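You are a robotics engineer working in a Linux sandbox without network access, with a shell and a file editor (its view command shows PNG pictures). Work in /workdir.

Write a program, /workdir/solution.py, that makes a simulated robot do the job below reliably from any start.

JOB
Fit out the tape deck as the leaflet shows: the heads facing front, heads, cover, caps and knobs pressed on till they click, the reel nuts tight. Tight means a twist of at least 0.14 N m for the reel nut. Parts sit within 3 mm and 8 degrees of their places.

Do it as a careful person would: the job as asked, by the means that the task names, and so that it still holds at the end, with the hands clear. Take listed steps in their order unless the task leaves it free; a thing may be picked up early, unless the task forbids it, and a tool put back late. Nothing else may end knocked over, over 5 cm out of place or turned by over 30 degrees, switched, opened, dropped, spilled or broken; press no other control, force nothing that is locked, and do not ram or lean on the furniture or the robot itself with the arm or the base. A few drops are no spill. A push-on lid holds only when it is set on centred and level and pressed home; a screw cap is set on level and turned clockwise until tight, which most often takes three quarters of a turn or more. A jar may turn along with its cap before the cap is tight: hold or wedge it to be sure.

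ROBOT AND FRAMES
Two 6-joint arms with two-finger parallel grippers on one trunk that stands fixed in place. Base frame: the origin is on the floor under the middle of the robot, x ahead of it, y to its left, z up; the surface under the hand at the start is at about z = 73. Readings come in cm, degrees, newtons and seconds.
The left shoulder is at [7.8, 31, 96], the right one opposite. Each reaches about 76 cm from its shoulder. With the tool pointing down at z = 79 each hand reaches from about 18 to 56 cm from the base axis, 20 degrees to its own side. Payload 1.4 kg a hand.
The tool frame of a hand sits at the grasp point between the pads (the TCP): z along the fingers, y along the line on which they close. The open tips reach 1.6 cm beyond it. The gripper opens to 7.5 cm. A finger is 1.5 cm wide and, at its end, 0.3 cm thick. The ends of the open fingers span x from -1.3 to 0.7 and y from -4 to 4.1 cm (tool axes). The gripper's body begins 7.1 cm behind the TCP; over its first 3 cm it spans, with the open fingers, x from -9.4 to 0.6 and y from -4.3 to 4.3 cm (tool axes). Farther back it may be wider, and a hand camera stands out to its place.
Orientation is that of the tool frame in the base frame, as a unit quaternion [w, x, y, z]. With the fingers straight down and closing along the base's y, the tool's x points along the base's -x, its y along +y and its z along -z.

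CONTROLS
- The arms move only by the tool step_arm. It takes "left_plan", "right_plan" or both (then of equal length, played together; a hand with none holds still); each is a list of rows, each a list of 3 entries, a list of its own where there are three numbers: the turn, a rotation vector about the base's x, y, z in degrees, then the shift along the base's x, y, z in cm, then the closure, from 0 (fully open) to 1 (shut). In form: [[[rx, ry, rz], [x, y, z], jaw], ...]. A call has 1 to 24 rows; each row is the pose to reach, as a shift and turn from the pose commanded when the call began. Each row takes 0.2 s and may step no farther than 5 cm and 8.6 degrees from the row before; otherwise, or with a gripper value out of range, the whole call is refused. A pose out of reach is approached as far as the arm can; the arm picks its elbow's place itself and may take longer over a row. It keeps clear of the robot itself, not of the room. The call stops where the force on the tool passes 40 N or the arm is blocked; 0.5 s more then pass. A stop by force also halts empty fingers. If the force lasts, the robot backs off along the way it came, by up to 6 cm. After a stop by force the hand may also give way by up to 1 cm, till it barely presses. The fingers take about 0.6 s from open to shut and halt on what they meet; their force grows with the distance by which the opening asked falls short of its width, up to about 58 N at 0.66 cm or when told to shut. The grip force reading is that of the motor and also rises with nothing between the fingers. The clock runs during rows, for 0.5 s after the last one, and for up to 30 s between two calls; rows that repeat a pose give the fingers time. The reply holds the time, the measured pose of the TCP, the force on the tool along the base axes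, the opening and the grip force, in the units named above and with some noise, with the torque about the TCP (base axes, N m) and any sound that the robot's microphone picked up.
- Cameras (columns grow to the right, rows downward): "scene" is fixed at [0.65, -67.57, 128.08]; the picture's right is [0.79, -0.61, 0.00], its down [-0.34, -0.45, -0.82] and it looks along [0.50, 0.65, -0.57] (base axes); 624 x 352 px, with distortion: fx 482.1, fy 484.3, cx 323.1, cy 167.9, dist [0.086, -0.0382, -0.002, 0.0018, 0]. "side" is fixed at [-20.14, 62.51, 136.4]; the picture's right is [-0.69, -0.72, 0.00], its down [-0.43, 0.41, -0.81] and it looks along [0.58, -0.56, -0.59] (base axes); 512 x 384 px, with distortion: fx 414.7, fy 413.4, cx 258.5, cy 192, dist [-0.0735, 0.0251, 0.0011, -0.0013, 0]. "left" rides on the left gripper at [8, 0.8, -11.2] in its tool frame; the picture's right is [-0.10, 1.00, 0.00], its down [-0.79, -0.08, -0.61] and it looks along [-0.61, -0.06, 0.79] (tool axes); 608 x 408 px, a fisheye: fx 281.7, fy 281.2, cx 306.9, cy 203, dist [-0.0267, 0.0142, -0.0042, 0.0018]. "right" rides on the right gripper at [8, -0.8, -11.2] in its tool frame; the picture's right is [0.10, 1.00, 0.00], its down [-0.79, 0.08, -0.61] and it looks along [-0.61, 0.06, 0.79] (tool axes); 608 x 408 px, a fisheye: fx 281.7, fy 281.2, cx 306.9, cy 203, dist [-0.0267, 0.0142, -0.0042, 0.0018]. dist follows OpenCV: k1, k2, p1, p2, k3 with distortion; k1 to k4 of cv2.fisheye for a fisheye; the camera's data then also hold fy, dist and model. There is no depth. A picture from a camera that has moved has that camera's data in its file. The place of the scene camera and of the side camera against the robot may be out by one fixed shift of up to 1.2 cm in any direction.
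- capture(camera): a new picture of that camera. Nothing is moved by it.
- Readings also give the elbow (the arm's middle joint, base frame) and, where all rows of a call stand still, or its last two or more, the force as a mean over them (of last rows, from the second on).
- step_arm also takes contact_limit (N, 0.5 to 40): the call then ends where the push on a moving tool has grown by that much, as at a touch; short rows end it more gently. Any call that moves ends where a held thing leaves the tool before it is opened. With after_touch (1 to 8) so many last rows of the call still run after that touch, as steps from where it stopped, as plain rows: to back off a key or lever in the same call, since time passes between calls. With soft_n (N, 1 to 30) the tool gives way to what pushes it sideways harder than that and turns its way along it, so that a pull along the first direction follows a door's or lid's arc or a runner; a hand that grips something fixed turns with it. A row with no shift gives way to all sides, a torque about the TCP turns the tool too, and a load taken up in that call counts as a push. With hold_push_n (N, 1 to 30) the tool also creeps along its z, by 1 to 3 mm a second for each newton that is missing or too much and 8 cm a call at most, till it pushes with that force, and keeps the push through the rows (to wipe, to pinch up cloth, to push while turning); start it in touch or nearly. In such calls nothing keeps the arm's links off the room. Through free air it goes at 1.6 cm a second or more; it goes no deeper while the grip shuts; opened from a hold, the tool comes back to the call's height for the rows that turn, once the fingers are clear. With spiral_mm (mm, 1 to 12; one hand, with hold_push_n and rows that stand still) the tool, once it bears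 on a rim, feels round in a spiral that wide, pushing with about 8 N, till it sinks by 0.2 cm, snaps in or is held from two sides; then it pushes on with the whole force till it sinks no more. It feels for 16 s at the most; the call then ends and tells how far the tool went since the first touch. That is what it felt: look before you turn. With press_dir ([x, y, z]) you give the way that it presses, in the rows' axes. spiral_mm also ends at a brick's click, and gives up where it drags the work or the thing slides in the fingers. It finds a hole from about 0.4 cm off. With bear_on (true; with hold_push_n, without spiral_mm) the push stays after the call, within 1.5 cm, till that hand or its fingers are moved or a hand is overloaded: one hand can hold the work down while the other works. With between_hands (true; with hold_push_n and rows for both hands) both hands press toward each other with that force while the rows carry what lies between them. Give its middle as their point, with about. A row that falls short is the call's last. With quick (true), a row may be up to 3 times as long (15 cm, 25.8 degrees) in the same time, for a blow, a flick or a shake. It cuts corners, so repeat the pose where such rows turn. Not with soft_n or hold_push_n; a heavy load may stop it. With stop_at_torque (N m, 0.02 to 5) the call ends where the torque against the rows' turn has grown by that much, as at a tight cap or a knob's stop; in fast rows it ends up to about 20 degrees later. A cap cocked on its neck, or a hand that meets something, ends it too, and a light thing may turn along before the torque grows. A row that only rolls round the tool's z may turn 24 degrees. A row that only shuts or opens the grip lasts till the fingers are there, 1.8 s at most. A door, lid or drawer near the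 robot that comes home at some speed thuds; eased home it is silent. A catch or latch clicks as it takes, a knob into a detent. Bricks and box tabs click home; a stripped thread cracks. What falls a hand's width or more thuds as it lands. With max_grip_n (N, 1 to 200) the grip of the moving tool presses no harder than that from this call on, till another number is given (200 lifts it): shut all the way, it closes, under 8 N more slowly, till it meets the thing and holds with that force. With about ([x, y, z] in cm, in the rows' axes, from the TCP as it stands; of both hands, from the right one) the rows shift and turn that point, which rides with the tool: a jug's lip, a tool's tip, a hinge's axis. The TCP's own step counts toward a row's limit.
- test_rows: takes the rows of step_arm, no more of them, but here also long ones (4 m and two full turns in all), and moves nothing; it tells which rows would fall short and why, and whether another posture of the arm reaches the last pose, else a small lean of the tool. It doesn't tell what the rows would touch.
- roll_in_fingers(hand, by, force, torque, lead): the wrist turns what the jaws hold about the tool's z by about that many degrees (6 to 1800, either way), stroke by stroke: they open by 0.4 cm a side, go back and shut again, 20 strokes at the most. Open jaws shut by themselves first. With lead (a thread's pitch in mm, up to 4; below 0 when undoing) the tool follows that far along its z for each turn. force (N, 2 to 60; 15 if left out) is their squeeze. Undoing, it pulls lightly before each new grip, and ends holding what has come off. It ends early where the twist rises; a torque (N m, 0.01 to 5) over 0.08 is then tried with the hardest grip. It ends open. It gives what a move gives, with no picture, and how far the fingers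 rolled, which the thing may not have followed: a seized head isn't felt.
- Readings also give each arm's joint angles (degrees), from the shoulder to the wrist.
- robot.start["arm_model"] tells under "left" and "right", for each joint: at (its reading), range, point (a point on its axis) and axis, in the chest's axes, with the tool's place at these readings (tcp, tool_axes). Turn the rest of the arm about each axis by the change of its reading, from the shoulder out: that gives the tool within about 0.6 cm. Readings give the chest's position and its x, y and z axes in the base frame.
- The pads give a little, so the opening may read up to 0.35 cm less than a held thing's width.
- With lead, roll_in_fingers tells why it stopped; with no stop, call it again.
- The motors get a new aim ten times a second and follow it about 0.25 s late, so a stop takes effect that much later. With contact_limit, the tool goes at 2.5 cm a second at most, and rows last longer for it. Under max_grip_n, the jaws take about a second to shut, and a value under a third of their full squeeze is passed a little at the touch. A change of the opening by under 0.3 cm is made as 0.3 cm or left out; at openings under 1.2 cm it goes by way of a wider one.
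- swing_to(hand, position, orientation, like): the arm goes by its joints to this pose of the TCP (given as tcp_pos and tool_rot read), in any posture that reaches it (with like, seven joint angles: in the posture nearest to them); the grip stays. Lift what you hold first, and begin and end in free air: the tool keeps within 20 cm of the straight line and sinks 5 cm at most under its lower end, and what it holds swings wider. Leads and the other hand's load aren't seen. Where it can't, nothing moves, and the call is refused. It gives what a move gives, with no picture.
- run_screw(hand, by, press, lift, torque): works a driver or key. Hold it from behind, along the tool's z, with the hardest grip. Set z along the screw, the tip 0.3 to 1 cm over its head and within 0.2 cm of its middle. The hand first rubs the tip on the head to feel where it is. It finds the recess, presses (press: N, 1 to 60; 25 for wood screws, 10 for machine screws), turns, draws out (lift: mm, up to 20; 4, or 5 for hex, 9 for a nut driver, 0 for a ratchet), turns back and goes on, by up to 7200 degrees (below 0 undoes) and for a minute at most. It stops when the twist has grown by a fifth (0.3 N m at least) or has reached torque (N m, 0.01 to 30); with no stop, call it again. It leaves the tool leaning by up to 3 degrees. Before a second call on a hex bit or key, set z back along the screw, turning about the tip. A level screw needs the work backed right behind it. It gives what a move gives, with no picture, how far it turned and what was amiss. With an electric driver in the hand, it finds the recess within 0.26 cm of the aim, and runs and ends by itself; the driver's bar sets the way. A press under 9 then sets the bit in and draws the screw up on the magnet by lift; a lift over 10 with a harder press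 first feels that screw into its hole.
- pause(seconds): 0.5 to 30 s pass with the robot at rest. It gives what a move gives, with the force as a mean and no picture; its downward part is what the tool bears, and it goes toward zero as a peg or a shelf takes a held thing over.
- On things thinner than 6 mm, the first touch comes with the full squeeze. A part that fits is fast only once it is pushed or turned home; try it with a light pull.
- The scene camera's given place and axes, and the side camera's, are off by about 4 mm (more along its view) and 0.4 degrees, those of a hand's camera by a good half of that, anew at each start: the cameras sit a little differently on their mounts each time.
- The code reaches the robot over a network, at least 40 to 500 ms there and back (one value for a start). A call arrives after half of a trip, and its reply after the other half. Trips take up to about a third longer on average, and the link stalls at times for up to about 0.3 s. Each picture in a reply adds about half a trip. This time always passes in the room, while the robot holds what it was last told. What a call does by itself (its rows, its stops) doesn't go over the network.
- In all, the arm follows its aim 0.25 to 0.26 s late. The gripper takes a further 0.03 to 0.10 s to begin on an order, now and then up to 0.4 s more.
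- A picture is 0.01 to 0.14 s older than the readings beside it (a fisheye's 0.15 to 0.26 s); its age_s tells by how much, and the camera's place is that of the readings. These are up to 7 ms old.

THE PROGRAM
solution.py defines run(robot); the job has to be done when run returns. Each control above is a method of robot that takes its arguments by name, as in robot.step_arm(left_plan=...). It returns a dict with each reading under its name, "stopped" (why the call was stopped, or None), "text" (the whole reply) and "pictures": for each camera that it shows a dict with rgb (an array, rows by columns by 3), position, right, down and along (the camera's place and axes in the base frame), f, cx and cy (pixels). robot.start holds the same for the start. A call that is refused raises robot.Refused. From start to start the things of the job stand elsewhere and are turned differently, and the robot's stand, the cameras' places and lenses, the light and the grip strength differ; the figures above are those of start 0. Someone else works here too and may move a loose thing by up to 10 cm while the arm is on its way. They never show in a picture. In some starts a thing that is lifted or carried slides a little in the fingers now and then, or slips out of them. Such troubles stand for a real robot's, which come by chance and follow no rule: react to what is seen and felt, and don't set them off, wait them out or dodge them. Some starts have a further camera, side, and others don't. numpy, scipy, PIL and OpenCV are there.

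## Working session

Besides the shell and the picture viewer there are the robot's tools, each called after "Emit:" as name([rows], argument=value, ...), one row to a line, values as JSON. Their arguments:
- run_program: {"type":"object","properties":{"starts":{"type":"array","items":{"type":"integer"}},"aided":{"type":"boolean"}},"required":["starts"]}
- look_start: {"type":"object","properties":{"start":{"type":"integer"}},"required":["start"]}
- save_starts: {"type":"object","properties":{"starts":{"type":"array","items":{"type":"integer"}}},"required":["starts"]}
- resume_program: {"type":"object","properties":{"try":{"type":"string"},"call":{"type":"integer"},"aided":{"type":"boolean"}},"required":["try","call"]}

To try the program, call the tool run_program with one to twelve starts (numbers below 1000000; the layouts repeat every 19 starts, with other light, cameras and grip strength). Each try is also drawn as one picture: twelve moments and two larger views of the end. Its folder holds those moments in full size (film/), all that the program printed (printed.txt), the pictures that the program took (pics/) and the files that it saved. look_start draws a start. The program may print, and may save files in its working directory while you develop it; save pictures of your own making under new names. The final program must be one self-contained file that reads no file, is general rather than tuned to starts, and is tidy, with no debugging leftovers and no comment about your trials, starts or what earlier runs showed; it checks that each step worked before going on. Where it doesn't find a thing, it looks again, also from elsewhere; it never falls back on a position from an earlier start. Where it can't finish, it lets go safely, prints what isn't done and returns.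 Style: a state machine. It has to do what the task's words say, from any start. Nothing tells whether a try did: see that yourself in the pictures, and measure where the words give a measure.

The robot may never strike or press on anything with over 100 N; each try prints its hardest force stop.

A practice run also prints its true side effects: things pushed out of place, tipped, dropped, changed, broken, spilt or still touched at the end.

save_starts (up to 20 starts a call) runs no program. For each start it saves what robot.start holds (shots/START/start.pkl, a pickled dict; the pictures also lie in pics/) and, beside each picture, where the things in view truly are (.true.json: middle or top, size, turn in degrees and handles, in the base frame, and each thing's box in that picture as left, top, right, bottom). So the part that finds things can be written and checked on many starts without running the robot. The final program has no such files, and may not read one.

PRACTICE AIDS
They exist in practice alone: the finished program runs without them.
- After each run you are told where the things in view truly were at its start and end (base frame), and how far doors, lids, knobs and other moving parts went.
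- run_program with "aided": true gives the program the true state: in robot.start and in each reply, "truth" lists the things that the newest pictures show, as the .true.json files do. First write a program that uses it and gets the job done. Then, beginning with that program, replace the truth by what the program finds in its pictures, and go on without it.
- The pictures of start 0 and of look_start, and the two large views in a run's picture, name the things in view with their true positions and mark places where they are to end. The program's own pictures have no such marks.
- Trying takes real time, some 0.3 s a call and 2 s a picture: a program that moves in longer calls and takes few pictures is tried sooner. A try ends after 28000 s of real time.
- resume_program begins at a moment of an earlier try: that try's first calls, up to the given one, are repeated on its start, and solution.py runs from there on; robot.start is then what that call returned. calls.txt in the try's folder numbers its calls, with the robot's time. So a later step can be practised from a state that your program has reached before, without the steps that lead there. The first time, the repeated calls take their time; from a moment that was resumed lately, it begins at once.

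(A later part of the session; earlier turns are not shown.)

```bash
cd /workdir; cat src/d_pictures.py src/e_scene.py
```

```text
# ---------------------------------------------------------------------------------------------- pictures

def sample(image, pixels):
    """An image's values at fractional pixels, given in an array of any shape."""
    flat = np.reshape(pixels, (-1, 2)).astype(np.float32)
    padded = np.vstack([flat, np.zeros((-len(flat) % 1024 + 1024, 2), np.float32)]).reshape(-1, 1024, 2)
    values = cv2.remap(image, padded, None, cv2.INTER_LINEAR).reshape(-1, *image.shape[2:])
    return values[:len(flat)].reshape(pixels.shape[:-1] + image.shape[2:])


class View:
    """A hand camera's picture, with the poses of the camera and the hand."""

    def __init__(self, picture, camera, tool, fingers):
        self.camera, self.tool, self.fingers = camera, tool, fingers
        self.focal = np.array([picture['f'], picture['fy']])
        self.middle = np.array([picture['cx'], picture['cy']])
        self.lens = np.r_[picture['dist'][3::-1], 1.0]
        rgb = np.asarray(picture['rgb'])
        self.colour = cv2.GaussianBlur(rgb.astype(np.float32), (0, 0), 0.6)
        rows, columns = np.nonzero(cv2.blur(rgb.max(2), (5, 5)) > 25)
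        rim = np.percentile(np.hypot(columns - self.middle[0], rows - self.middle[1]), 99.95)
        lit = np.zeros(rgb.shape[:2], np.uint8)
        cv2.circle(lit, tuple(int(c) for c in self.middle), int(rim) - 3, 1, -1)
        self.lit = cv2.erode(lit, np.ones((7, 7), np.uint8), borderValue=0)
        self.grains, self.white = {}, np.zeros(3)

    @property
    def eye(self):
        return self.camera[:3, 3]

    @property
    def hand(self):
        return Thing('hand', self.fingers, self.tool)

    def in_hand(self):
        """The same view with the tool's frame for its world."""
        view = copy.copy(self)
        view.camera, view.tool = inverse(self.tool) @ self.camera, np.eye(4)
        return view

    def pixels(self, points):
        x = (points - self.eye) @ self.camera[:3, :3]
        off_axis = np.hypot(x[..., 0], x[..., 1]) + 1e-9
        angle = np.arctan2(off_axis, x[..., 2])
        return x[..., :2] * (angle * np.polyval(self.lens, np.minimum(angle, 1.5) ** 2) / off_axis)[..., None] * self.focal + self.middle

    def rays(self, pixels):
        m = (pixels - self.middle) / self.focal
        bent = np.linalg.norm(m, axis=-1, keepdims=True) + 1e-9
        angle = bent
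        for _ in range(5):
            angle = bent / np.polyval(self.lens, np.minimum(angle, 1.5) ** 2)
        return np.concatenate([m * np.sin(angle) / bent, np.cos(angle)], axis=-1) @ self.camera[:3, :3].T

    def shows(self, points, things=(), margin=0.12):
        """Which points lie in the picture, hidden neither by the hand nor by one of the things."""
        shown = sample(self.lit, self.pixels(points)) > 0
        for thing, grown in [(self.hand, margin)] + [(t, -0.03) for t in self.blockers(points[shown], things)]:
            shown[shown] = ~thing.hides(self.eye, points[shown], grown)
        return shown

    def blockers(self, points, things):
        """Those of the things that may stand in the way to some of the points."""
        if not len(things) or not len(points):
            return []
        centres, radii = np.array([t.centre for t in things]) - self.eye, np.array([t.shape.radius for t in things])
        ahead = centres @ unit(points - self.eye).T
        in_line = length(centres) ** 2 - ahead.max(1).clip(0) ** 2 < radii ** 2
        return list(itertools.compress(things, in_line & (length(centres) - radii < length(points - self.eye).max())))

    def tints(self, points):
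        """The colours at points, against the mat's."""
        return np.log(sample(self.colour, self.pixels(points)) + 10) @ TINTS.T - self.white

    def crossings(self, edges):
        """Where edges lie in the picture, and their directions there."""
        pixels = self.pixels(edges[:, :3])
        return pixels, unit(self.pixels(edges[:, :3] + 0.02 * edges[:, 3:6]) - pixels)

    def match(self, edges, reach):
        """Looks across each edge, so many pixels to either side, for its true place in the picture.

        Rows of six look for any change of colour. Rows of ten also name the mix of red, green and blue that is
        higher on the edge's left, and whether it is a thin line. Returns the normals of the planes through the
        eye in which the edges were found, and a weight for each, which is zero where there was none.
        """
        pixels, along = self.crossings(edges)
        across = np.c_[along[:, 1], -along[:, 0]]
        steps = np.arange(-reach - 2.5, reach + 2.6, 0.5)
        line = pixels[:, None] + steps[:, None] * across[:, None]
        profile = sum(sample(self.colour, line + a * along[:, None]) for a in (-1, 0, 1)) / 3
        brightness = profile.mean((1, 2))[:, None] + 25
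        if edges.shape[1] == 6:
            response = length(profile[:, 6:-2] - profile[:, 2:-6]) / 1.7
        else:
            p = np.einsum('nkc,nc->nk', profile, edges[:, 6:9])
            response = np.where(edges[:, 9:] > 0, 1.4 * (2 * p[:, 4:-4] - p[:, :-8] - p[:, 8:]), p[:, 6:-2] - p[:, 2:-6])
        before, here, after = (response[:, k:k + response.shape[1] - 2] / brightness for k in range(3))
        steps = steps[5:-5]
        peaks = np.where((here >= before) & (here >= after) & (here > 0.05), np.minimum(here, 0.3) + 0.1 * here, 0)
        best = np.arange(len(edges)), np.argmax(peaks * np.exp(-0.5 * (steps / reach) ** 2), axis=1)
        shift = steps[best[1]] + 0.25 * (before - after)[best] / np.minimum((before - 2 * here + after)[best], -1e-6)
        found = pixels + shift.clip(-reach - 1, reach + 1)[:, None] * across
        return unit(cross(self.rays(found), edges[:, 3:6])), np.minimum(1, peaks[best] / 0.15)

    def misfit(self, points, normals):
        """How many pixels points lie off their planes, and how that changes per cm of their motion."""
        offset = points - self.eye
        slope = normals * (self.focal[0] / length(offset))[:, None]
        return np.sum(slope * offset, axis=1), slope

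    def grain(self, blur):
        """The direction of the picture's edges as a field of doubled angles, of length 0 (no edge) to 1."""
        if blur not in self.grains:
            image = np.sqrt(cv2.GaussianBlur(self.colour, (0, 0), 0.5) + 10)
            gx, gy = (cv2.Sobel(image, -1, *d, scale=1 / 8) for d in ((1, 0), (0, 1)))
            xx, yy, xy = (gx * gx).mean(2), (gy * gy).mean(2), (gx * gy).mean(2)
            doubled = np.dstack([yy - xx, -2 * xy]) / (xx + yy + 0.15 ** 2)[..., None]
            self.grains[blur] = cv2.GaussianBlur(doubled, (0, 0), blur) if blur else doubled
        return self.grains[blur]

    def support(self, edges, shifts, blur):
        """How well the picture bears out edges, summed over them, for each of several shifts of the whole."""
        pixels, along = self.crossings(edges)
        middle = edges[:, :3].mean(0)
        pixels = pixels + (self.pixels(middle + shifts) - self.pixels(middle))[:, None]
        doubled = np.c_[along[:, 0] ** 2 - along[:, 1] ** 2, 2 * along[:, 0] * along[:, 1]]
        return np.einsum('snc,nc->s', sample(self.grain(blur), pixels), doubled)


def robust_weights(misfit, scale):
    return 1 / (1 + (misfit / scale) ** 2) ** 2 / scale ** 2


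def seen_edges(shape, at, view, things):
    edges = placed(at, shape.outline(apply(inverse(at), view.eye)))
    return edges[view.shows(edges[:, :3], things)]


def support(shape, at, views, things=(), shifts=np.zeros((1, 3)), blur=0):
    """How well the views bear out a shape at a pose (0 to 1), for each shift. What is barely in sight gets little."""
    total, count = np.zeros(len(shifts)), 0
    for view in views:
        edges = seen_edges(shape, at, view, things)
        if len(edges):
            total += view.support(edges, shifts, blur)
            count += len(edges)
    return total / (count + 15)


def refine(shape, at, views, freedom, things=(), reaches=(2.5, 1.5, 1.5), expected=None):
    """Fits a shape's pose to its edges in the views.

    The columns of freedom are the ways in which the pose may differ from the expected one: shifts and spins about
    the shape's middle, each of the size that is to be reckoned with.
    """
    expected = at if expected is None else expected
    pivot = apply(expected, shape.centre)

    def pose_at(amounts):
        motion = freedom @ amounts
        return moved(expected, motion[:3], motion[3:], pivot)

    amounts = np.linalg.pinv(freedom) @ np.r_[apply(at, shape.centre) - pivot, difference(at, expected)[3:]]
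    for reach in reaches:
        at, matches = pose_at(amounts), []
        for view in views:
            edges = seen_edges(shape, at, view, things)
            if len(edges):
                matches.append((view, apply(inverse(at), edges[:, :3]), *view.match(edges, reach)))
        for scale in np.geomspace(max(0.5, reach / 2), 0.5, 4):
            at, information, pull = pose_at(amounts), np.eye(len(amounts)), -amounts
            for view, own, normals, weights in matches:
                points = apply(at, own)
                misfit, slope = view.misfit(points, normals)
                jacobian = np.c_[slope, cross(points - apply(at, shape.centre), slope)] @ freedom
                weighted = jacobian.T * weights * robust_weights(misfit, scale) * 0.25
                information, pull = information + weighted @ jacobian, pull - weighted @ misfit
            amounts = amounts + np.linalg.solve(information, pull)
    return pose_at(amounts)


def freedom_of(shifts=(), spins=()):
    """The matrix for refine from shifts (cm) and spins (rotation vectors in degrees)."""
    return np.array([np.r_[s, 0, 0, 0] for s in shifts] + [np.r_[0, 0, 0, np.radians(s)] for s in spins]).T


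# ---------------------------------------------------------------------------------------------- the things

# The world frame lies in the middle of the mat's top: x to the robot's right, y away from it, z up.
# The deck's frame lies in the middle of its plate: x to the right as seen from its front, y to its back.

MAT_HEIGHT = 73.9  # roughly, in the robot's base frame
MAT_INNER, MAT_OUTER = (42.38, 14.85), (42.92, 15.43)
TABLE_Z, PLATE_Z = -0.9, 5.0
TABLE_X, TABLE_Y = (-50.3, 52.0), (-19.5, 40.0)
PLATE = (17.0, 12.49)

SLOTS = [(-3.4, -5.2), (0.0, -5.2), (3.4, -5.2)]
CAPSTAN, PINCH_POST, GUIDE_POSTS = (9.4, -4.6), (9.4, -7.2), [(-14.0, -4.5), (14.2, -4.5)]
KNOB_POSTS = [(-5.0, -10.2), (-9.5, -10.2), (-14.0, -10.2)]
SPINDLES = [(-8.5, 5.0), (8.5, 5.0)]
POSTS = [(CAPSTAN, 2.2), (PINCH_POST, 3.2)] + [(p, 3.2) for p in GUIDE_POSTS] + [(p, 1.5) for p in KNOB_POSTS]

DECK = Shape(drums=[d for p, top in POSTS for d in ((0.65, 0, 0.4, *p), (0.3, 0.4, top, *p))]
             + [d for p in SPINDLES for d in ((1.2, 0, 0.3, *p), (0.38, 0.3, 4.7, *p))]
             + [(0.25, 0, 1.8, x, -5.2) for x in (-6, 6)],
             blocks=[(-17.6, 17.6, -13.1, 13.1, -5, -0.05), (-5.05, 5.05, -6.2, -4.2, 0, 0.79),
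                     (-0.7, 5.3, -11.5, -10.1, 0, 0.6)], step=0.5)
POSTS_ONLY = Shape(DECK.drums, DECK.blocks[1:].reshape(-1, 6), step=5)
MAT = Shape(blocks=[(-MAT_OUTER[0], MAT_OUTER[0], -MAT_OUTER[1], MAT_OUTER[1], TABLE_Z, 0)], step=1.0)
HOLDER = Shape(blocks=[(-1.2, 1.2, -0.8, 0.8, 0, 1.0)])
STAND = Shape([(2.4, 0, 3.2), (0.35, 3.2, 4.2)], step=0.6)
HEAD = Shape(drums=[(0.93, 0.15, 1.8, 0, -0.26)], blocks=[(-0.98, 0.98, -0.78, 0.78, 0, 1.96), (-0.6, 0.6, -0.2, 0.2, -0.65, 0)])
COVER = Shape(blocks=[(-6.68, 6.68, -1.59, 1.59, 3.0, 3.29), (-6.68, 6.68, 1.3, 1.59, 0, 3.0),
                      (-6.68, -5.3, -1.59, 1.3, 0, 3.0), (5.3, 6.68, -1.59, 1.3, 0, 3.0)], step=0.5)
SLEEVE = Shape([(0.66, 0, 2.2)], rings=[(0.32, 2.2)])
PINCH_ROLLER = Shape([(1.49, 0.1, 1.6)], rings=[(0.66, 1.6), (0.31, 1.6)])
GUIDE_ROLLER = Shape([(1.17, 0, 0.15), (0.87, 0.15, 1.45), (1.17, 1.45, 1.6)], rings=[(0.33, 0), (0.33, 1.6)])
CAP = Shape([(0.78, 0, 1.53)])
KNOB = Shape([(1.09, 0, 1.64)])
REEL_TABLE = Shape([(1.2, 0, 1.0), (2.7, 1.0, 1.6)], rings=[(0.42, 1.6)])
REEL = Shape([(6.3, 0, 0.1), (2.2, 0.1, 1.1), (6.3, 1.1, 1.2)], rings=[(2.16, 1.2), (0.42, 1.2)], step=0.6)
NUT = Shape([(1.07, 0, 0.5), (1.47, 0.5, 1.7)], rings=[(0.42, 1.7)])


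# Colours as brightness, warmth and greenness against the mat's (logarithmic), each with its spread
TINTS = np.array([[1 / 3, 1 / 3, 1 / 3], [0.5, 0, -0.5], [-0.25, 0.5, -0.25]])
BLACK, CHROME = ((-0.4, 0.08, 0.01), (0.28, 0.08, 0.05)), ((0.6, 0.12, -0.01), (0.42, 0.16, 0.08))
RED, GREEN = ((0.0, 0.55, -0.22), (0.45, 0.2, 0.09)), ((-0.2, -0.04, 0.31), (0.45, 0.12, 0.12))
BLUE, CREAM = ((0.1, -0.33, -0.05), (0.4, 0.14, 0.06)), ((0.58, 0.17, 0.03), (0.3, 0.08, 0.05))
AMBER, BRASS = ((0.2, 0.57, 0.15), (0.45, 0.13, 0.06)), ((-0.2, 0.48, 0.13), (0.5, 0.17, 0.07))
ORANGE, WOOD = ((0.15, 0.8, 0.1), (0.4, 0.16, 0.08)), ((0.35, 0.38, 0.05), (0.4, 0.11, 0.06))
SILVER, TAPE = ((0.5, 0.17, 0.02), (0.3, 0.09, 0.05)), ((-0.3, 0.4, -0.02), (0.35, 0.12, 0.06))
RUBBER, MIRROR = ((-0.6, 0.07, 0.0), (0.24, 0.08, 0.05)), ((0.3, 0.08, 0.0), (0.5, 0.13, 0.06))
GREY_BLACK, SHADE = ((-0.35, 0.07, 0.01), (0.33, 0.08, 0.05)), ((-0.6, 0.1, 0.0), (0.5, 0.4, 0.15))
FLOOR_TINTS = {TABLE_Z: (0.1, 0.05, 0.09), 0.0: (0, 0, 0), PLATE_Z: (0.92, 0.12, 0.03)}


def painted(colour, *points):
    """Spots on a thing's surface: rows of a place, the colour there and that colour's spread."""
    points = np.vstack([np.reshape(p, (-1, np.shape(p)[-1]))[:, :3] for p in points])
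    return np.c_[points, np.tile(np.ravel(colour), (len(points), 1))]


def rings_of(colour, *rings):
    return painted(colour, *[circle(radius, z, 2.0) for radius, z in rings])


def head_spots(colour):
    return np.vstack([painted(colour, grid((-0.6, 0, 0.6), (-0.4, 0.5), (0, 1.96)), grid((-0.98, 0.98), (-0.4, 0.4), (0.4, 1.0, 1.6)),
                              grid((-0.6, 0, 0.6), (0.78,), (0.4, 1.6))),
                      painted(MIRROR, grid((-0.3, 0.3), (-1.15,), (0.5, 1.0, 1.5))),
                      painted(BRASS, grid((-0.3, 0.3), (-0.2, 0.2), (-0.4,)), grid((-0.6, 0.6), (0,), (-0.4,)))])


@dataclass(eq=False)
class Kind:
    """A sort of part: its shape, the colours on it, how many there are and the ways in which it can lie."""
    name: str
    shape: Shape
    colours: list  # those that catch the eye
    spots: np.ndarray
    count: int
    undersides: tuple  # the directions that may point down, the usual one first
    round: bool = True
    reversible: bool = False
    stand: Shape = None  # what it may be kept on
    stand_height: float = 0.0
    plain: float = 1.0  # the sight that leaves no doubt


ENDS_OR_SIDE = (-EZ, EZ, EX)
HEADS = [Kind(f'{name} head', HEAD, [colour], head_spots(colour), 1, (EX, -EX, EY, EZ, -EY), round=False, stand=HOLDER, stand_height=1.0, plain=0.82)
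         for name, colour in (('erase', GREY_BLACK), ('record', RED), ('play', GREEN))]
SLEEVES = Kind('capstan sleeve', SLEEVE, [BRASS], rings_of(BRASS, (0.5, 0), (0.66, 0.6), (0.66, 1.6), (0.5, 2.2)), 1, (-EZ, EX), reversible=True)
PINCH_ROLLERS = Kind('pinch roller', PINCH_ROLLER, [RUBBER, BRASS], np.vstack([rings_of(RUBBER, (1.1, 0.1), (1.49, 0.8), (1.1, 1.6)),
                                                              rings_of(BRASS, (0.5, 0.1), (0.5, 1.6))]), 1, (-EZ, EX), reversible=True)
GUIDE_ROLLERS = Kind('guide roller', GUIDE_ROLLER, [CHROME], np.vstack([rings_of(CHROME, (0.8, 0), (0.87, 0.8), (0.8, 1.6)),
                                                              rings_of(SHADE, (0.1, 0), (0.1, 1.6))[::2]]), 2, (-EZ, EX), reversible=True)
CAPS = Kind('cap', CAP, [BLUE], np.vstack([rings_of(BLUE, (0.55, 0), (0.78, 0.8), (0.55, 1.53), (0.1, 1.53)), rings_of(SHADE, (0.1, 0))]), 3, ENDS_OR_SIDE)
KNOBS = Kind('knob', KNOB, [CREAM], np.vstack([rings_of(CREAM, (0.75, 0), (1.09, 0.8), (0.75, 1.64), (0.1, 1.64)), rings_of(SHADE, (0.1, 0))]), 3, ENDS_OR_SIDE)
COVERS = Kind('cover', COVER, [ORANGE], painted(ORANGE, grid(spread(-6, 6, 2), (-1, 1), (3.0, 3.29)), grid(spread(-6, 6, 2), (1.3, 1.59), (1.5,)),
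                                      grid((-6, 6), (-1.59,), (0.7, 1.5, 2.3))), 1, (-EZ, EZ, EY, -EY), round=False)
REEL_TABLES = Kind('reel table', REEL_TABLE, [BLACK], rings_of(BLACK, (0.9, 0), (2.2, 1.0), (1.2, 1.6), (2.2, 1.6)), 2, (-EZ, EZ, unit(np.array([1, 0, -1.5]))))
REELS = Kind('reel', REEL, [SILVER], rings_of(SILVER, (2.6, 0), (5.8, 0), (2.6, 1.2), (5.8, 1.2)), 2, (-EZ,), reversible=True, stand=STAND, stand_height=3.2)
NUTS = Kind('reel nut', NUT, [AMBER], rings_of(AMBER, (0.75, 0), (1.47, 1.1), (1.0, 1.7)), 2, ENDS_OR_SIDE)
HOLDERS = Kind('holder', HOLDER, [WOOD], painted(WOOD, grid((-0.95, 0, 0.95), (-0.55, 0.55), (1.0,)), grid((-0.6, 0.6), (-0.8, 0.8), (0.5,))), 3, (-EZ,), round=False)
KINDS = [REELS, COVERS, REEL_TABLES, NUTS, CAPS, PINCH_ROLLERS, KNOBS, *HEADS[::-1], SLEEVES, GUIDE_ROLLERS, HOLDERS]  # the plainest first


@dataclass(eq=False)
class Thing:
    name: str
    shape: Body
    pose: np.ndarray
    kind: Kind = None
    sight: float = 0.0

    @property
    def centre(self):
        return apply(self.pose, self.shape.centre)

    def hides(self, eye, points, margin):
        back = inverse(self.pose)
        return self.shape.hides(apply(back, eye), apply(back, points), margin)

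    def distances(self, points):
        return self.shape.distances(apply(inverse(self.pose), points))


def marked(edges, mix, thin=False):
    """Edges with what View.match needs to tell them from others."""
    return np.c_[edges, np.tile([*mix, thin], (len(edges), 1))]


def mat_marks():
    (x, y), (outer_x, outer_y), bright = MAT_INNER, MAT_OUTER, np.ones(3) / 3
    lines = [segment((4.928 * k, -14, 0), (4.928 * k, 14, 0), 1.5) for k in range(-8, 9)]
    lines += [segment((-42, 4.812 * k, 0), (42, 4.812 * k, 0), 1.5) for k in range(-2, 3)]
    return (marked(rectangle(-x, x, -y, y, 0, 0.7), (-0.8, -0.2, 0.3)),
            marked(rectangle(-outer_x, outer_x, -outer_y, outer_y, 0, 0.7), (1, -0.5, 0)),
            marked(np.vstack(lines), bright, thin=True))


def deck_marks():
    (x, y), bright = PLATE, np.ones(3) / 3
    marks = [marked(rectangle(-x, x, -y, y, 0, 0.55), bright), marked(segment((-16, -3, 0), (16, -3, 0), 1), bright)]
    marks += [marked(circle(6.58, 0, 0.8, *p), -bright, thin=True) for p in SPINDLES]
    marks += [marked(circle(1.19, 0.15, 0.6, *p), -bright) for p in SPINDLES]
    for (x, y), ink in zip(SLOTS, (-bright, (0, -0.6, -0.4), (-1, 0, 0))):
        marks.append(marked(rectangle(x - 1.51, x + 1.51, -8.41, -7.38, 0, 0.35), ink))
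        marks.append(marked(rectangle(x - 0.63, x + 0.63, y - 0.23, y + 0.23, 0.8, 0.35), -bright))
    return np.vstack(marks)


MAT_RIM, MAT_EDGE, MAT_LINES = mat_marks()
DECK_MARKS = deck_marks()


# ---------------------------------------------------------------------------------------------- the hand

FULL_OPENING = 7.5
TIP = np.array([0.1, 0.0, 1.5])  # between the ends of the fingers, in the tool's frame
# A finger's cross-sections: z, the far end of its x range, and its inner and outer face beyond the opening's edge
FINGER = [(1.55, -0.45, 0.0, 0.3), (-1.2, -2.9, 0.08, 0.8), (-5.1, -6.4, 0.25, 2.45), (-7.1, -9.4, 0.25, 2.5)]
FINGER_NEAR = 0.7
FINGER_EDGES = [((-1.19, -0.02, 0.7), (-4.14, 0.16, -2.6)), ((0.68, 2.44, -5.1), (0.66, 1.13, -1.9)),
                ((0.68, 0.74, -0.9), (0.7, 0.39, 1.0)), ((0.6, 0.06, 1.42), (0.6, 0.24, 1.42))]


def ridges(solid, step):
    """Points along all lines between a solid's corners, which include its edges."""
    return np.vstack([segment(a, b, step)[:, :3] for a, b in itertools.combinations(solid.corners, 2)])


def hand_at(opening, camera=False):
    """The fingers and the gripper's body in the tool's frame, if wanted with the motor and the camera on its stalk."""
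    return hand_body(round(opening * 20) / 20, camera)


@functools.cache
def hand_body(opening, camera):
    def section(side, z, far, inner, outer):
        return grid((far, FINGER_NEAR), side * (opening / 2 + np.array([inner, outer])), (z,))

    solids = [Solid([section(side, *a), section(side, *b)]) for a, b in zip(FINGER, FINGER[1:]) for side in (-1, 1)]
    skin = np.vstack([ridges(s, 2.0) for s in solids])
    solids.append(block(-9.4, 0.7, -4.3, 4.3, -10.1, -6.3))
    if camera:
        solids += [drum(3.2, -20, -10.1, -4.4), block(-2, 7.5, -1.3, 1.3, -13.4, -11.9), block(7.4, 10.2, -2.0, 2.0, -13.7, -11.4)]
    return Body(solids, skin)


def finger_edges(opening):
    return np.vstack([segment(*(np.array(ends) + EY * opening / 2) * (1, side, 1), 0.15)
                      for ends in FINGER_EDGES for side in (-1, 1)])
```

```bash
cd /workdir; cat src/f_calibration.py src/g_arm.py
```

```text
# ---------------------------------------------------------------------------------------------- calibration

DEGREE = math.radians(1)
USUAL_LOAD = np.array([0, 10, 5, 1, 0, 0])  # N m on the joints
LEVERS = np.array([1, 1, 1, 20, 20, 20])  # make a camera's shifts and spins comparable


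def cross_matrix(v):
    return cross(np.eye(3), v)


class Calibration:
    """Where hand and camera truly are in the world, learnt from pictures of the mat and the deck.

    The errors are the joints' offsets, their give under the arm's weight, and a shift and spin of the arm's foot.
    """

    USUAL = np.r_[np.zeros(6), np.array([0, 0.05, 0.2, 0.3, 0.9, 0]) * DEGREE, np.zeros(6)]
    DOUBT = np.r_[np.array([1.5, 1.5, 1.5, 2, 1.5, 4, 0.01, 0.06, 0.15, 0.3, 0.6, 0.01]) * DEGREE,
                  2, 2, 0.8, DEGREE, DEGREE, 4 * DEGREE]
    SCATTER = np.diag(np.repeat([0.05, 0.1 * DEGREE], 3) ** 2)  # what the errors don't explain of a camera's pose

    def __init__(self, kinematics, mount):
        self.kinematics, self.mount = kinematics, mount
        self.restart(np.eye(4))

    def restart(self, stand):
        """Forgets all, and takes a rough pose of the base frame in the world."""
        self.stand, self.errors, self.covariance = stand, self.USUAL.copy(), np.diag(self.DOUBT ** 2)
        self.sightings, self.last = [], None

    def base(self):
        return moved(self.stand, self.errors[12:15], self.errors[15:], apply(self.stand, self.kinematics.points[0]))

    def frames(self, q, load=USUAL_LOAD):
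        """The tool's pose and the joints' axes in the world."""
        base = self.base()
        tool, points, axes = self.kinematics.forward(q + self.errors[:6] + self.errors[6:12] * load)
        return base @ tool, apply(base, points), axes @ base[:3, :3].T

    def model(self, q, load):
        """The tool's pose, and how the camera's changes with the errors."""
        tool, points, axes = self.frames(q, load)
        eye = apply(tool, self.mount[:3, 3])
        joints = np.vstack([cross(axes, eye - points).T, axes.T])
        foot = np.block([[np.eye(3), cross_matrix(points[0] - eye)], [np.zeros((3, 3)), np.eye(3)]])
        return tool, np.hstack([joints, joints * load, foot])

    def load(self, q):
        return self.kinematics.gravity(*self.kinematics.forward(q))

    def remainder(self, tool):
        """What the last picture showed beyond the model, as far as it still holds at this pose."""
        if self.last is None:
            return np.zeros(6)
        change = difference(tool, self.last[0])
        return self.last[1] * math.exp(-np.sum(change[:3] ** 2) / 15 ** 2 - np.sum(change[3:] ** 2) / (30 * DEGREE) ** 2)

    def tool(self, reading):
        """The tool's true pose for a pose that the motors tell."""
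        q = self.kinematics.solve(reading)[0][0]
        tool = self.model(q, self.load(q))[0]
        return moved(tool, *np.split(self.remainder(tool), 2))

    def joints(self, tools):
        """About the joint angles that the motors tell at these true poses, and the room to their limits."""
        return self.kinematics.solve(inverse(self.base()) @ tools, self.errors[:6] + self.errors[6:12] * USUAL_LOAD)

    def reading(self, tool):
        """The pose that the motors tell when the tool is truly at this one."""
        wanted = moved(tool, *np.split(-self.remainder(tool), 2))
        reading = inverse(self.base()) @ wanted
        for _ in range(3):
            q = self.kinematics.solve(reading)[0][0]
            exact = self.base() @ self.kinematics.forward(q + self.errors[:6] + self.errors[6:12] * self.load(q))[0]
            reading = self.kinematics.forward(q)[0] @ inverse(exact) @ wanted
        return reading

    def doubt(self, reading):
        """The covariance of the camera's pose."""
        q = self.kinematics.solve(reading)[0][0]
        jacobian = self.model(q, self.load(q))[1]
        return jacobian @ self.covariance @ jacobian.T + self.SCATTER

    def learn(self, reading, camera, information):
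        q = self.kinematics.solve(reading)[0][0]
        weight = information @ np.linalg.inv(np.eye(6) + self.SCATTER @ information)
        self.sightings = self.sightings[:8] + self.sightings[8:][-40:] + [(q, self.load(q), camera, weight)]
        for _ in range(3 if len(self.sightings) < 8 else 1):
            total, pull = np.diag(self.DOUBT ** -2), (self.USUAL - self.errors) / self.DOUBT ** 2
            for angles, load, seen, weight in self.sightings:
                tool, jacobian = self.model(angles, load)
                miss = difference(seen, tool @ self.mount)
                trust = 1.0 if len(self.sightings) < 8 else min(1.0, 30 / (miss @ weight @ miss + 1e-9))
                total, pull = total + trust * jacobian.T @ weight @ jacobian, pull + trust * jacobian.T @ weight @ miss
            self.covariance = np.linalg.inv(total)
            self.errors = self.errors + self.covariance @ pull
        self.correct(reading, camera)

    def correct(self, reading, camera):
        """Notes what the model misses of a camera pose that a picture showed."""
        q = self.kinematics.solve(reading)[0][0]
        tool = self.model(q, self.load(q))[0]
        self.last = tool, difference(camera @ inverse(self.mount), tool)


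def fit_mount(view, mount, opening):
    """The camera's pose in the tool's frame, from where the open fingers show, and the share of their edges found."""
    edges, own = finger_edges(opening), view.in_hand()
    own.camera = mount
    shifts = grid(*[spread(-0.4, 0.4, 0.08)] * 3).reshape(-1, 3)
    scores = sum(own.support(part, shifts, 1.0) for part in np.array_split(edges, 12))
    motion = np.r_[-shifts[np.argmax(scores)], 0, 0, 0]
    stiffness = np.diag(np.repeat([0.2, 0.15 * DEGREE], 3) ** -2.0)
    for reach in (3, 2, 1.5, 1.5):
        own.camera = moved(mount, motion[:3], motion[3:])
        normals, weights = own.match(edges, reach)
        misfit, slope = own.misfit(edges[:, :3], normals)
        jacobian = -np.c_[slope, cross(edges[:, :3] - own.eye, slope)]
        weighted = jacobian.T * weights * robust_weights(misfit, reach / 2) * 0.25
        motion = motion - np.linalg.solve(weighted @ jacobian + stiffness, weighted @ misfit + stiffness @ motion)
    return moved(mount, motion[:3], motion[3:]), np.mean((weights > 0.3) & (abs(misfit) < 0.7))


@dataclass
class Fix:
    """A camera's pose as a picture shows it, with the deck's place on the mat."""
    camera: np.ndarray
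    information: np.ndarray
    deck: np.ndarray
    deck_doubt: np.ndarray
    on_mat: np.ndarray  # of the bold marks in sight: how many were found, and how many there are
    on_deck: np.ndarray

    @property
    def found(self):
        return self.on_mat[0] + self.on_deck[0]

    def sound(self):
        return self.found > 30 and self.found > 0.45 * self.on_mat[1] + 0.8 * self.on_deck[1]


def locate(view, doubt, things, deck_at, deck_doubt, with_mat=True, start=np.zeros(6)):
    """Fits the camera's pose, from a start beside the expected one, and the deck's x, y and heading to their marks."""
    view, expected = copy.copy(view), view.camera
    marks = placed(deck_at, DECK_MARKS)
    if with_mat:
        facing_away = np.sum((view.eye - MAT_EDGE[:, :3]) * cross(MAT_EDGE[:, 3:6], EZ), axis=1) < -1
        marks = np.vstack([marks, MAT_RIM, MAT_LINES, MAT_EDGE[facing_away]])
    of_deck = np.arange(len(marks)) < len(DECK_MARKS)
    range_ = length(marks[:, :3] - view.eye)
    keep = (range_ < 55) & (view.eye[2] - marks[:, 2] > 0.1 * range_) & view.shows(marks[:, :3], things, 0.2)
    marks, of_deck, range_ = marks[keep], of_deck[keep], range_[keep]
    bold = marks[:, 9] == 0
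    stiffness = np.zeros((9, 9))
    stiffness[:6, :6], stiffness[6:, 6:] = np.linalg.inv(doubt), np.linalg.inv(deck_doubt)
    spread_cm = math.sqrt(np.trace(doubt[:3, :3]) + (np.trace(deck_doubt[:2, :2]) if of_deck.any() else 0))
    reach = np.clip(2.5 * view.focal[0] * (spread_cm / 22 + math.sqrt(np.trace(doubt[3:, 3:]))), 3, 16)
    motion, information, good = np.r_[start, 0, 0, 0], np.zeros((9, 9)), np.zeros(len(marks), bool)
    view.camera = moved(expected, start[:3], start[3:])

    def deck_motion():
        return moved(deck_at, (*motion[6:8], 0), motion[8] * EZ) @ inverse(deck_at)

    for reach in np.r_[np.geomspace(reach, 2, 2 + int(math.log2(reach / 2) * 1.5)), 1.5] if bold.sum() > 10 else ():
        used = np.ones(len(marks), bool) if reach < 5 else bold
        now = np.where(of_deck[:, None], placed(deck_motion(), marks), marks)
        normals, weights = view.match(now[used], reach)
        for scale in np.geomspace(max(0.5, reach / 2), max(0.5, reach / 6), 4):
            points = np.where(of_deck[:, None], apply(deck_motion(), marks[:, :3]), marks[:, :3])[used]
            misfit, slope = view.misfit(points, normals)
            by_deck = np.c_[slope[:, :2], cross(points - deck_at[:3, 3], slope)[:, 2]] * of_deck[used, None]
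            jacobian = np.c_[-slope, -cross(points - view.eye, slope), by_deck]
            weighted = jacobian.T * weights * robust_weights(misfit, scale) * 0.15
            information = weighted @ jacobian
            motion = motion - np.linalg.solve(information + stiffness, weighted @ misfit + stiffness @ motion)
            turned = moved(expected, motion[:3], motion[3:6])
            normals, view.camera = normals @ view.camera[:3, :3] @ turned[:3, :3].T, turned
        good[used] = (weights > 0.3) & (abs(misfit) < 0.8)
    shared = information[:6, 6:] @ np.linalg.solve(information[6:, 6:] + stiffness[6:, 6:], information[6:, :6])
    return Fix(view.camera, information[:6, :6] - shared, deck_motion() @ deck_at, np.linalg.inv(information + stiffness)[6:, 6:],
               *(np.array([(good & bold & of).sum(), (bold & of).sum()]) for of in (~of_deck, of_deck)))


def locate_surely(view, doubt, things, deck_at, deck_doubt):
    """Like locate; while too few marks are found, it tries again with more doubt and from other likely poses."""
    fix = locate(view, doubt, things, deck_at, deck_doubt)
    doubt, deck_doubt = 4 * doubt + np.diag(0.2 / LEVERS) ** 2, deck_doubt + np.diag([0.15, 0.15, 0.3 * DEGREE]) ** 2
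    sizes, ways = np.linalg.eigh(doubt * np.outer(LEVERS, LEVERS))
    for step in [np.zeros(6)] + [f * math.sqrt(sizes[k]) * ways[:, k] / LEVERS for k in (5, 4, 3) for f in (0.8, -0.8)]:
        if fix.found > 0.75 * fix.on_mat[1] + 0.9 * fix.on_deck[1]:
            break
        other = locate(view, doubt, things, deck_at, deck_doubt, start=step if step.any() else difference(fix.camera, view.camera))
        fix = other if other.found > 1.03 * fix.found else fix
    return fix


def find_rectangles(feature, xs, ys, half, band):
    """Poses of rectangles that have much of a feature inside and little just outside, the best ones first."""
    step = xs[1] - xs[0]
    pad = int((math.hypot(*half) + band) / step) + 2
    feature = np.pad(feature, pad, constant_values=np.nan).astype(np.float32)
    outline = rectangle(-half[0], half[0], -half[1], half[1], 0, 2.0)
    outward = band * cross(outline[:, 3:], EZ)
    inside = grid(spread(1 - half[0], half[0] - 1, 4), spread(1 - half[1], half[1] - 1, 4), (0,)).reshape(-1, 3)

    def at(points, angle):
        cells = np.round(points @ turn(EZ, angle).T / step).astype(int) + pad
        return np.array([feature[i:i + len(xs), j:j + len(ys)] for i, j, _ in cells])

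    found = []
    for angle in range(0, 180, 3):
        score = np.nansum(at(outline[:, :3] - outward, angle) - at(outline[:, :3] + outward, angle), axis=0)
        score = cv2.GaussianBlur(score + np.nansum(at(inside, angle) - 0.7, axis=0), (0, 0), 0.7 * band / step)
        i, j = np.unravel_index(np.argmax(score), score.shape)
        found.append((score[i, j], pose((xs[i], ys[j], 0), turn(EZ, angle))))
    return [at for _, at in sorted(found, key=lambda f: -f[0])]


def find_deck(view, doubt):
    """Finds the deck, whose plate is a bright rectangle, in a view whose world is the base frame."""
    xs, ys = np.arange(20, 76, 0.7), np.arange(-45, 45, 0.7)
    points = grid(xs, ys, (MAT_HEIGHT + PLATE_Z,)).reshape(-1, 3)
    brightness = np.where(view.shows(points, margin=0.5), np.log(sample(view.colour, view.pixels(points)).mean(1) + 8), np.nan)
    bright = np.clip((brightness - np.nanpercentile(brightness, 95) + 0.75) / 0.3, 0, 1).reshape(len(xs), len(ys))
    rectangles = find_rectangles(bright, xs, ys, PLATE, 1.2)[:4]
    for shift, rough, flip in itertools.product([0 * EX, EX, -EX, EY, -EY], rectangles, (0, 180)):
        at = pose((0, 0, MAT_HEIGHT + PLATE_Z)) @ rough @ pose(1.5 * shift, turn(EZ, flip))
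        fix = locate(view, doubt, [Thing('deck', DECK, at)], at, 1e-8 * np.eye(3), with_mat=False)
        if fix.on_deck[0] > max(150, 0.85 * fix.on_deck[1]):
            return fix
    return None


def find_mat(view, deck_at):
    """The pose of the mat under the deck, by its pale rim, in a view whose world is the base frame."""
    rim = rectangle(*(np.outer(np.add(MAT_INNER, MAT_OUTER) / 2, (-1, 1)).ravel()), 0, 2.0)
    across = 0.8 * cross(rim[:, 3:], EZ)
    shifts = grid(spread(-3.2, 3.2, 0.25), spread(-2, 2, 0.2), (0,)).reshape(-1, 3) @ turn(EZ, 90)
    red, choices = np.log(view.colour[..., 0] + 8), []
    for angle in spread(-104, -76, 0.4):
        at = pose(deck_at[:3, 3] - PLATE_Z * EZ, turn(EZ, angle))
        shown = view.shows(apply(at, rim[:, :3]), [Thing('deck', DECK, deck_at)], 0.5)
        inner, middle, outer = (sample(red, view.pixels(apply(at, (rim[:, :3] + k * across)[shown]) + shifts[:, None])) for k in (-1, 0, 1))
        scores = np.clip(middle - np.maximum(inner, outer), -0.1, 0.6).sum(1)
        choices.append((scores.max() - 0.3 * length(shifts[np.argmax(scores)]), pose(shifts[np.argmax(scores)]) @ at))
    return max(choices, key=lambda choice: choice[0])[1]


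# ---------------------------------------------------------------------------------------------- the arms

ROW_SHIFT, ROW_TURN, MOST_ROWS = 4.6, 8.0, 24
JOINT_STIFFNESS = np.array([300, 300, 300, 48, 48, 20])  # N m per radian


def rows_for(way):
    return max(length(way[:3]) / ROW_SHIFT, length(way[3:]) / DEGREE / ROW_TURN)


def camera_pose(picture):
    return pose(picture['position'], square_axes([picture['right'], picture['down'], picture['along']]))


def hand_axes(direction, tilt):
    """The tool's axes with the fingers closing level and pointing down, but tilted toward a heading."""
    return turn(EZ, direction) @ turn(EY, -tilt) @ np.diag([-1.0, 1.0, -1.0])


def tip_at(point, axes):
    return pose(point - axes @ TIP, axes)


class Arm:
    """One arm with its camera. It takes and gives true poses in the world."""

    def __init__(self, robot, side, bench):
        start = robot.start
        self.robot, self.side, self.bench = robot, side, bench
        self.closure, self.hand_side = 0.0, 1 if side == 'left' else -1
        self.sounds, self.parked = '', False
        self.note(start)
        self.aim = self.reading
        kinematics = Kinematics(start['arm_model'][side], pose(start['chest position'], square_axes(start['chest axes'])))
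        self.calibration = Calibration(kinematics, inverse(self.reading) @ camera_pose(start['pictures'][side]))

    def note(self, reply):
        w, x, y, z = reply[f'{self.side}_tool_rot']
        self.reading = pose(reply[f'{self.side}_tcp_pos'], Rotation.from_quat([x, y, z, w]).as_matrix())
        self.opening, self.reply = reply[f'{self.side}_gripper_width'], reply
        self.sounds += str(reply.get('heard') or '')

    @property
    def tool(self):
        return self.calibration.tool(self.reading)

    @property
    def foot(self):
        return apply(self.calibration.base(), self.calibration.kinematics.points[0])

    def felt(self, name):
        """The force or the torque on the tool in the world's axes."""
        return self.calibration.base()[:3, :3] @ self.reply[f'{self.side}_{name}']

    def pressing(self, tool, point, force):
        """The pose to aim at so that the soft joints push with a force (N) at a point while the tool stays at a pose."""
        _, points, axes = self.calibration.frames(self.calibration.joints(tool)[0][0])
        levers = cross(axes, point - points)
        give = levers @ force / 100 / JOINT_STIFFNESS
        return moved(tool, give @ levers, give @ axes, point)

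    def play(self, rows, **options):
        """Plays rows of shifts and rotation vectors (radians) in the base frame."""
        plan = [[np.degrees(row[3:]).round(3).tolist(), row[:3].round(3).tolist(), float(self.closure)] for row in rows]
        self.note(self.robot.step_arm(**{f'{self.side}_plan': plan}, **options))
        return self.reply

    def follow(self, path, origin, **options):
        """Plays a path of readings, in as few calls as may be, as rows that count from an origin."""
        while path:
            rows = np.array([difference(p, origin) for p in path[:MOST_ROWS]])
            jumps = np.nonzero(length(np.diff(rows[:, 3:], axis=0)) > 8.5 * DEGREE)[0]
            count = jumps[0] + 1 if len(jumps) else len(rows)
            reply = self.play(rows[:count], **options)
            if reply['stopped'] or 'out of reach' in reply['text']:
                self.aim = self.reading
                return False
            self.aim = origin = path[count - 1]
            path = path[count:]
        return True

    def move(self, *tools, pace=1.0, steady=False, **options):
        """Moves in straight lines through true poses.

        The rows count from where the arm reads, which makes up for its lag; if steady, from where it last aimed.
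        """
        path = [self.aim if steady else self.reading]
        for reading in map(self.calibration.reading, tools):
            way, last = difference(reading, path[-1]), path[-1]
            count = math.ceil(max(rows_for(way), 0.01) / pace)
            path += [moved(last, *np.split(way * (k + 1) / count, 2)) for k in range(count)]
        return self.follow(path[1:], path[0], **options)

    def swing(self, way):
        """Moves through sets of joint angles with each joint turning evenly between them, so that none meets its end."""
        kinematics = self.calibration.kinematics
        corners = [kinematics.solve(self.reading)[0][0], *way]
        path = []
        for a, b in zip(corners, corners[1:]):
            fine = [kinematics.forward(a + (b - a) * f)[0] for f in np.linspace(0, 1, 17)]
            cost = np.cumsum([0] + [rows_for(difference(q, p)) + 1e-6 for p, q in zip(fine, fine[1:])])
            shares = np.interp(np.linspace(0, cost[-1], math.ceil(cost[-1] * 1.03) + 1)[1:], cost, np.linspace(0, 1, 17))
            path += [kinematics.forward(a + (b - a) * f)[0] for f in shares]
        return self.follow(path, self.reading)

    def miss(self, tool, points):
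        """How far the worst of some points in the tool's frame is from where a pose of the tool would have it."""
        return np.max(length(apply(self.tool, points) - apply(tool, points)))

    def settle(self, tool, tolerance, tries, points=TIP):
        """Corrects what the soft joints leave over."""
        for _ in range(tries):
            if self.miss(tool, points) > tolerance:
                self.move(tool)

    def set_opening(self, opening):
        """Sets the opening that the fingers take with the next move."""
        self.closure = float(np.clip(1 - opening / FULL_OPENING, 0, 1))

    def open_to(self, opening, **options):
        self.set_opening(opening)
        self.play([np.zeros(6)], **options)

    def picture(self):
        """A view from where the camera is believed to be."""
        tool = self.tool
        return View(self.robot.capture(camera=self.side)['pictures'][self.side], tool @ self.calibration.mount, tool, hand_at(self.opening))

    def look(self, more=(), loaded=False):
        """A view, put in its place by the marks on mat and deck if it shows enough of them past the things and some more.

        An arm that presses on something bends, so nothing is learnt about it then.
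        """
        view, bench, calibration = self.picture(), self.bench, self.calibration
        doubt = calibration.doubt(self.reading) + loaded * 4 * calibration.SCATTER
        fix = locate_surely(view, doubt, bench.things + list(more), bench.deck.pose, bench.deck_doubt)
        view.placed = fix.sound()
        note('   look', self.side, view.placed, fix.on_mat, fix.on_deck, difference(fix.camera @ inverse(calibration.mount) @ pose(TIP), view.tool @ pose(TIP))[:3])  # dev
        if view.placed:
            view.camera, view.tool = fix.camera, fix.camera @ inverse(calibration.mount)
            bench.deck.pose, bench.deck_doubt = fix.deck, fix.deck_doubt + DECK_DRIFT
            if not loaded:
                calibration.learn(self.reading, fix.camera, fix.information)
        balance(view, bench.things + list(more))
        return view

    def find_bearings(self):
        """Finds the camera's mount, the deck and, for the first arm, the mat, from where the open hand is."""
        bench, calibration = self.bench, self.calibration
        calibration.restart(np.eye(4))
        view = self.picture()
        mount, share = fit_mount(view, calibration.mount, self.opening)
        if share > 0.7:
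            calibration.mount, view.camera = mount, view.tool @ mount
        fix = find_deck(view, calibration.doubt(self.reading))
        if fix is None:
            return False
        if bench.deck is None:
            view.camera, view.tool = fix.camera, fix.camera @ inverse(calibration.mount)
            bench.deck = Thing('deck', DECK, inverse(find_mat(view, fix.deck)) @ fix.deck)
        stand = bench.deck.pose @ inverse(fix.deck)
        turned = np.kron(np.eye(2), stand[:3, :3])
        calibration.restart(stand)
        calibration.learn(self.reading, stand @ fix.camera, turned @ fix.information @ turned.T)
        return True


DECK_DRIFT = np.diag([0.02, 0.02, 0.03 * DEGREE]) ** 2


class Bench:
    """What is known of the things on the table."""

    def __init__(self):
        self.deck, self.deck_doubt = None, np.diag([0.2, 0.2, 0.5 * DEGREE]) ** 2
        self.parts, self.arms = [], []
        self.unseen = []  # where there may be things that aren't known yet

    @property
    def things(self):
        return [self.deck] + self.parts
```

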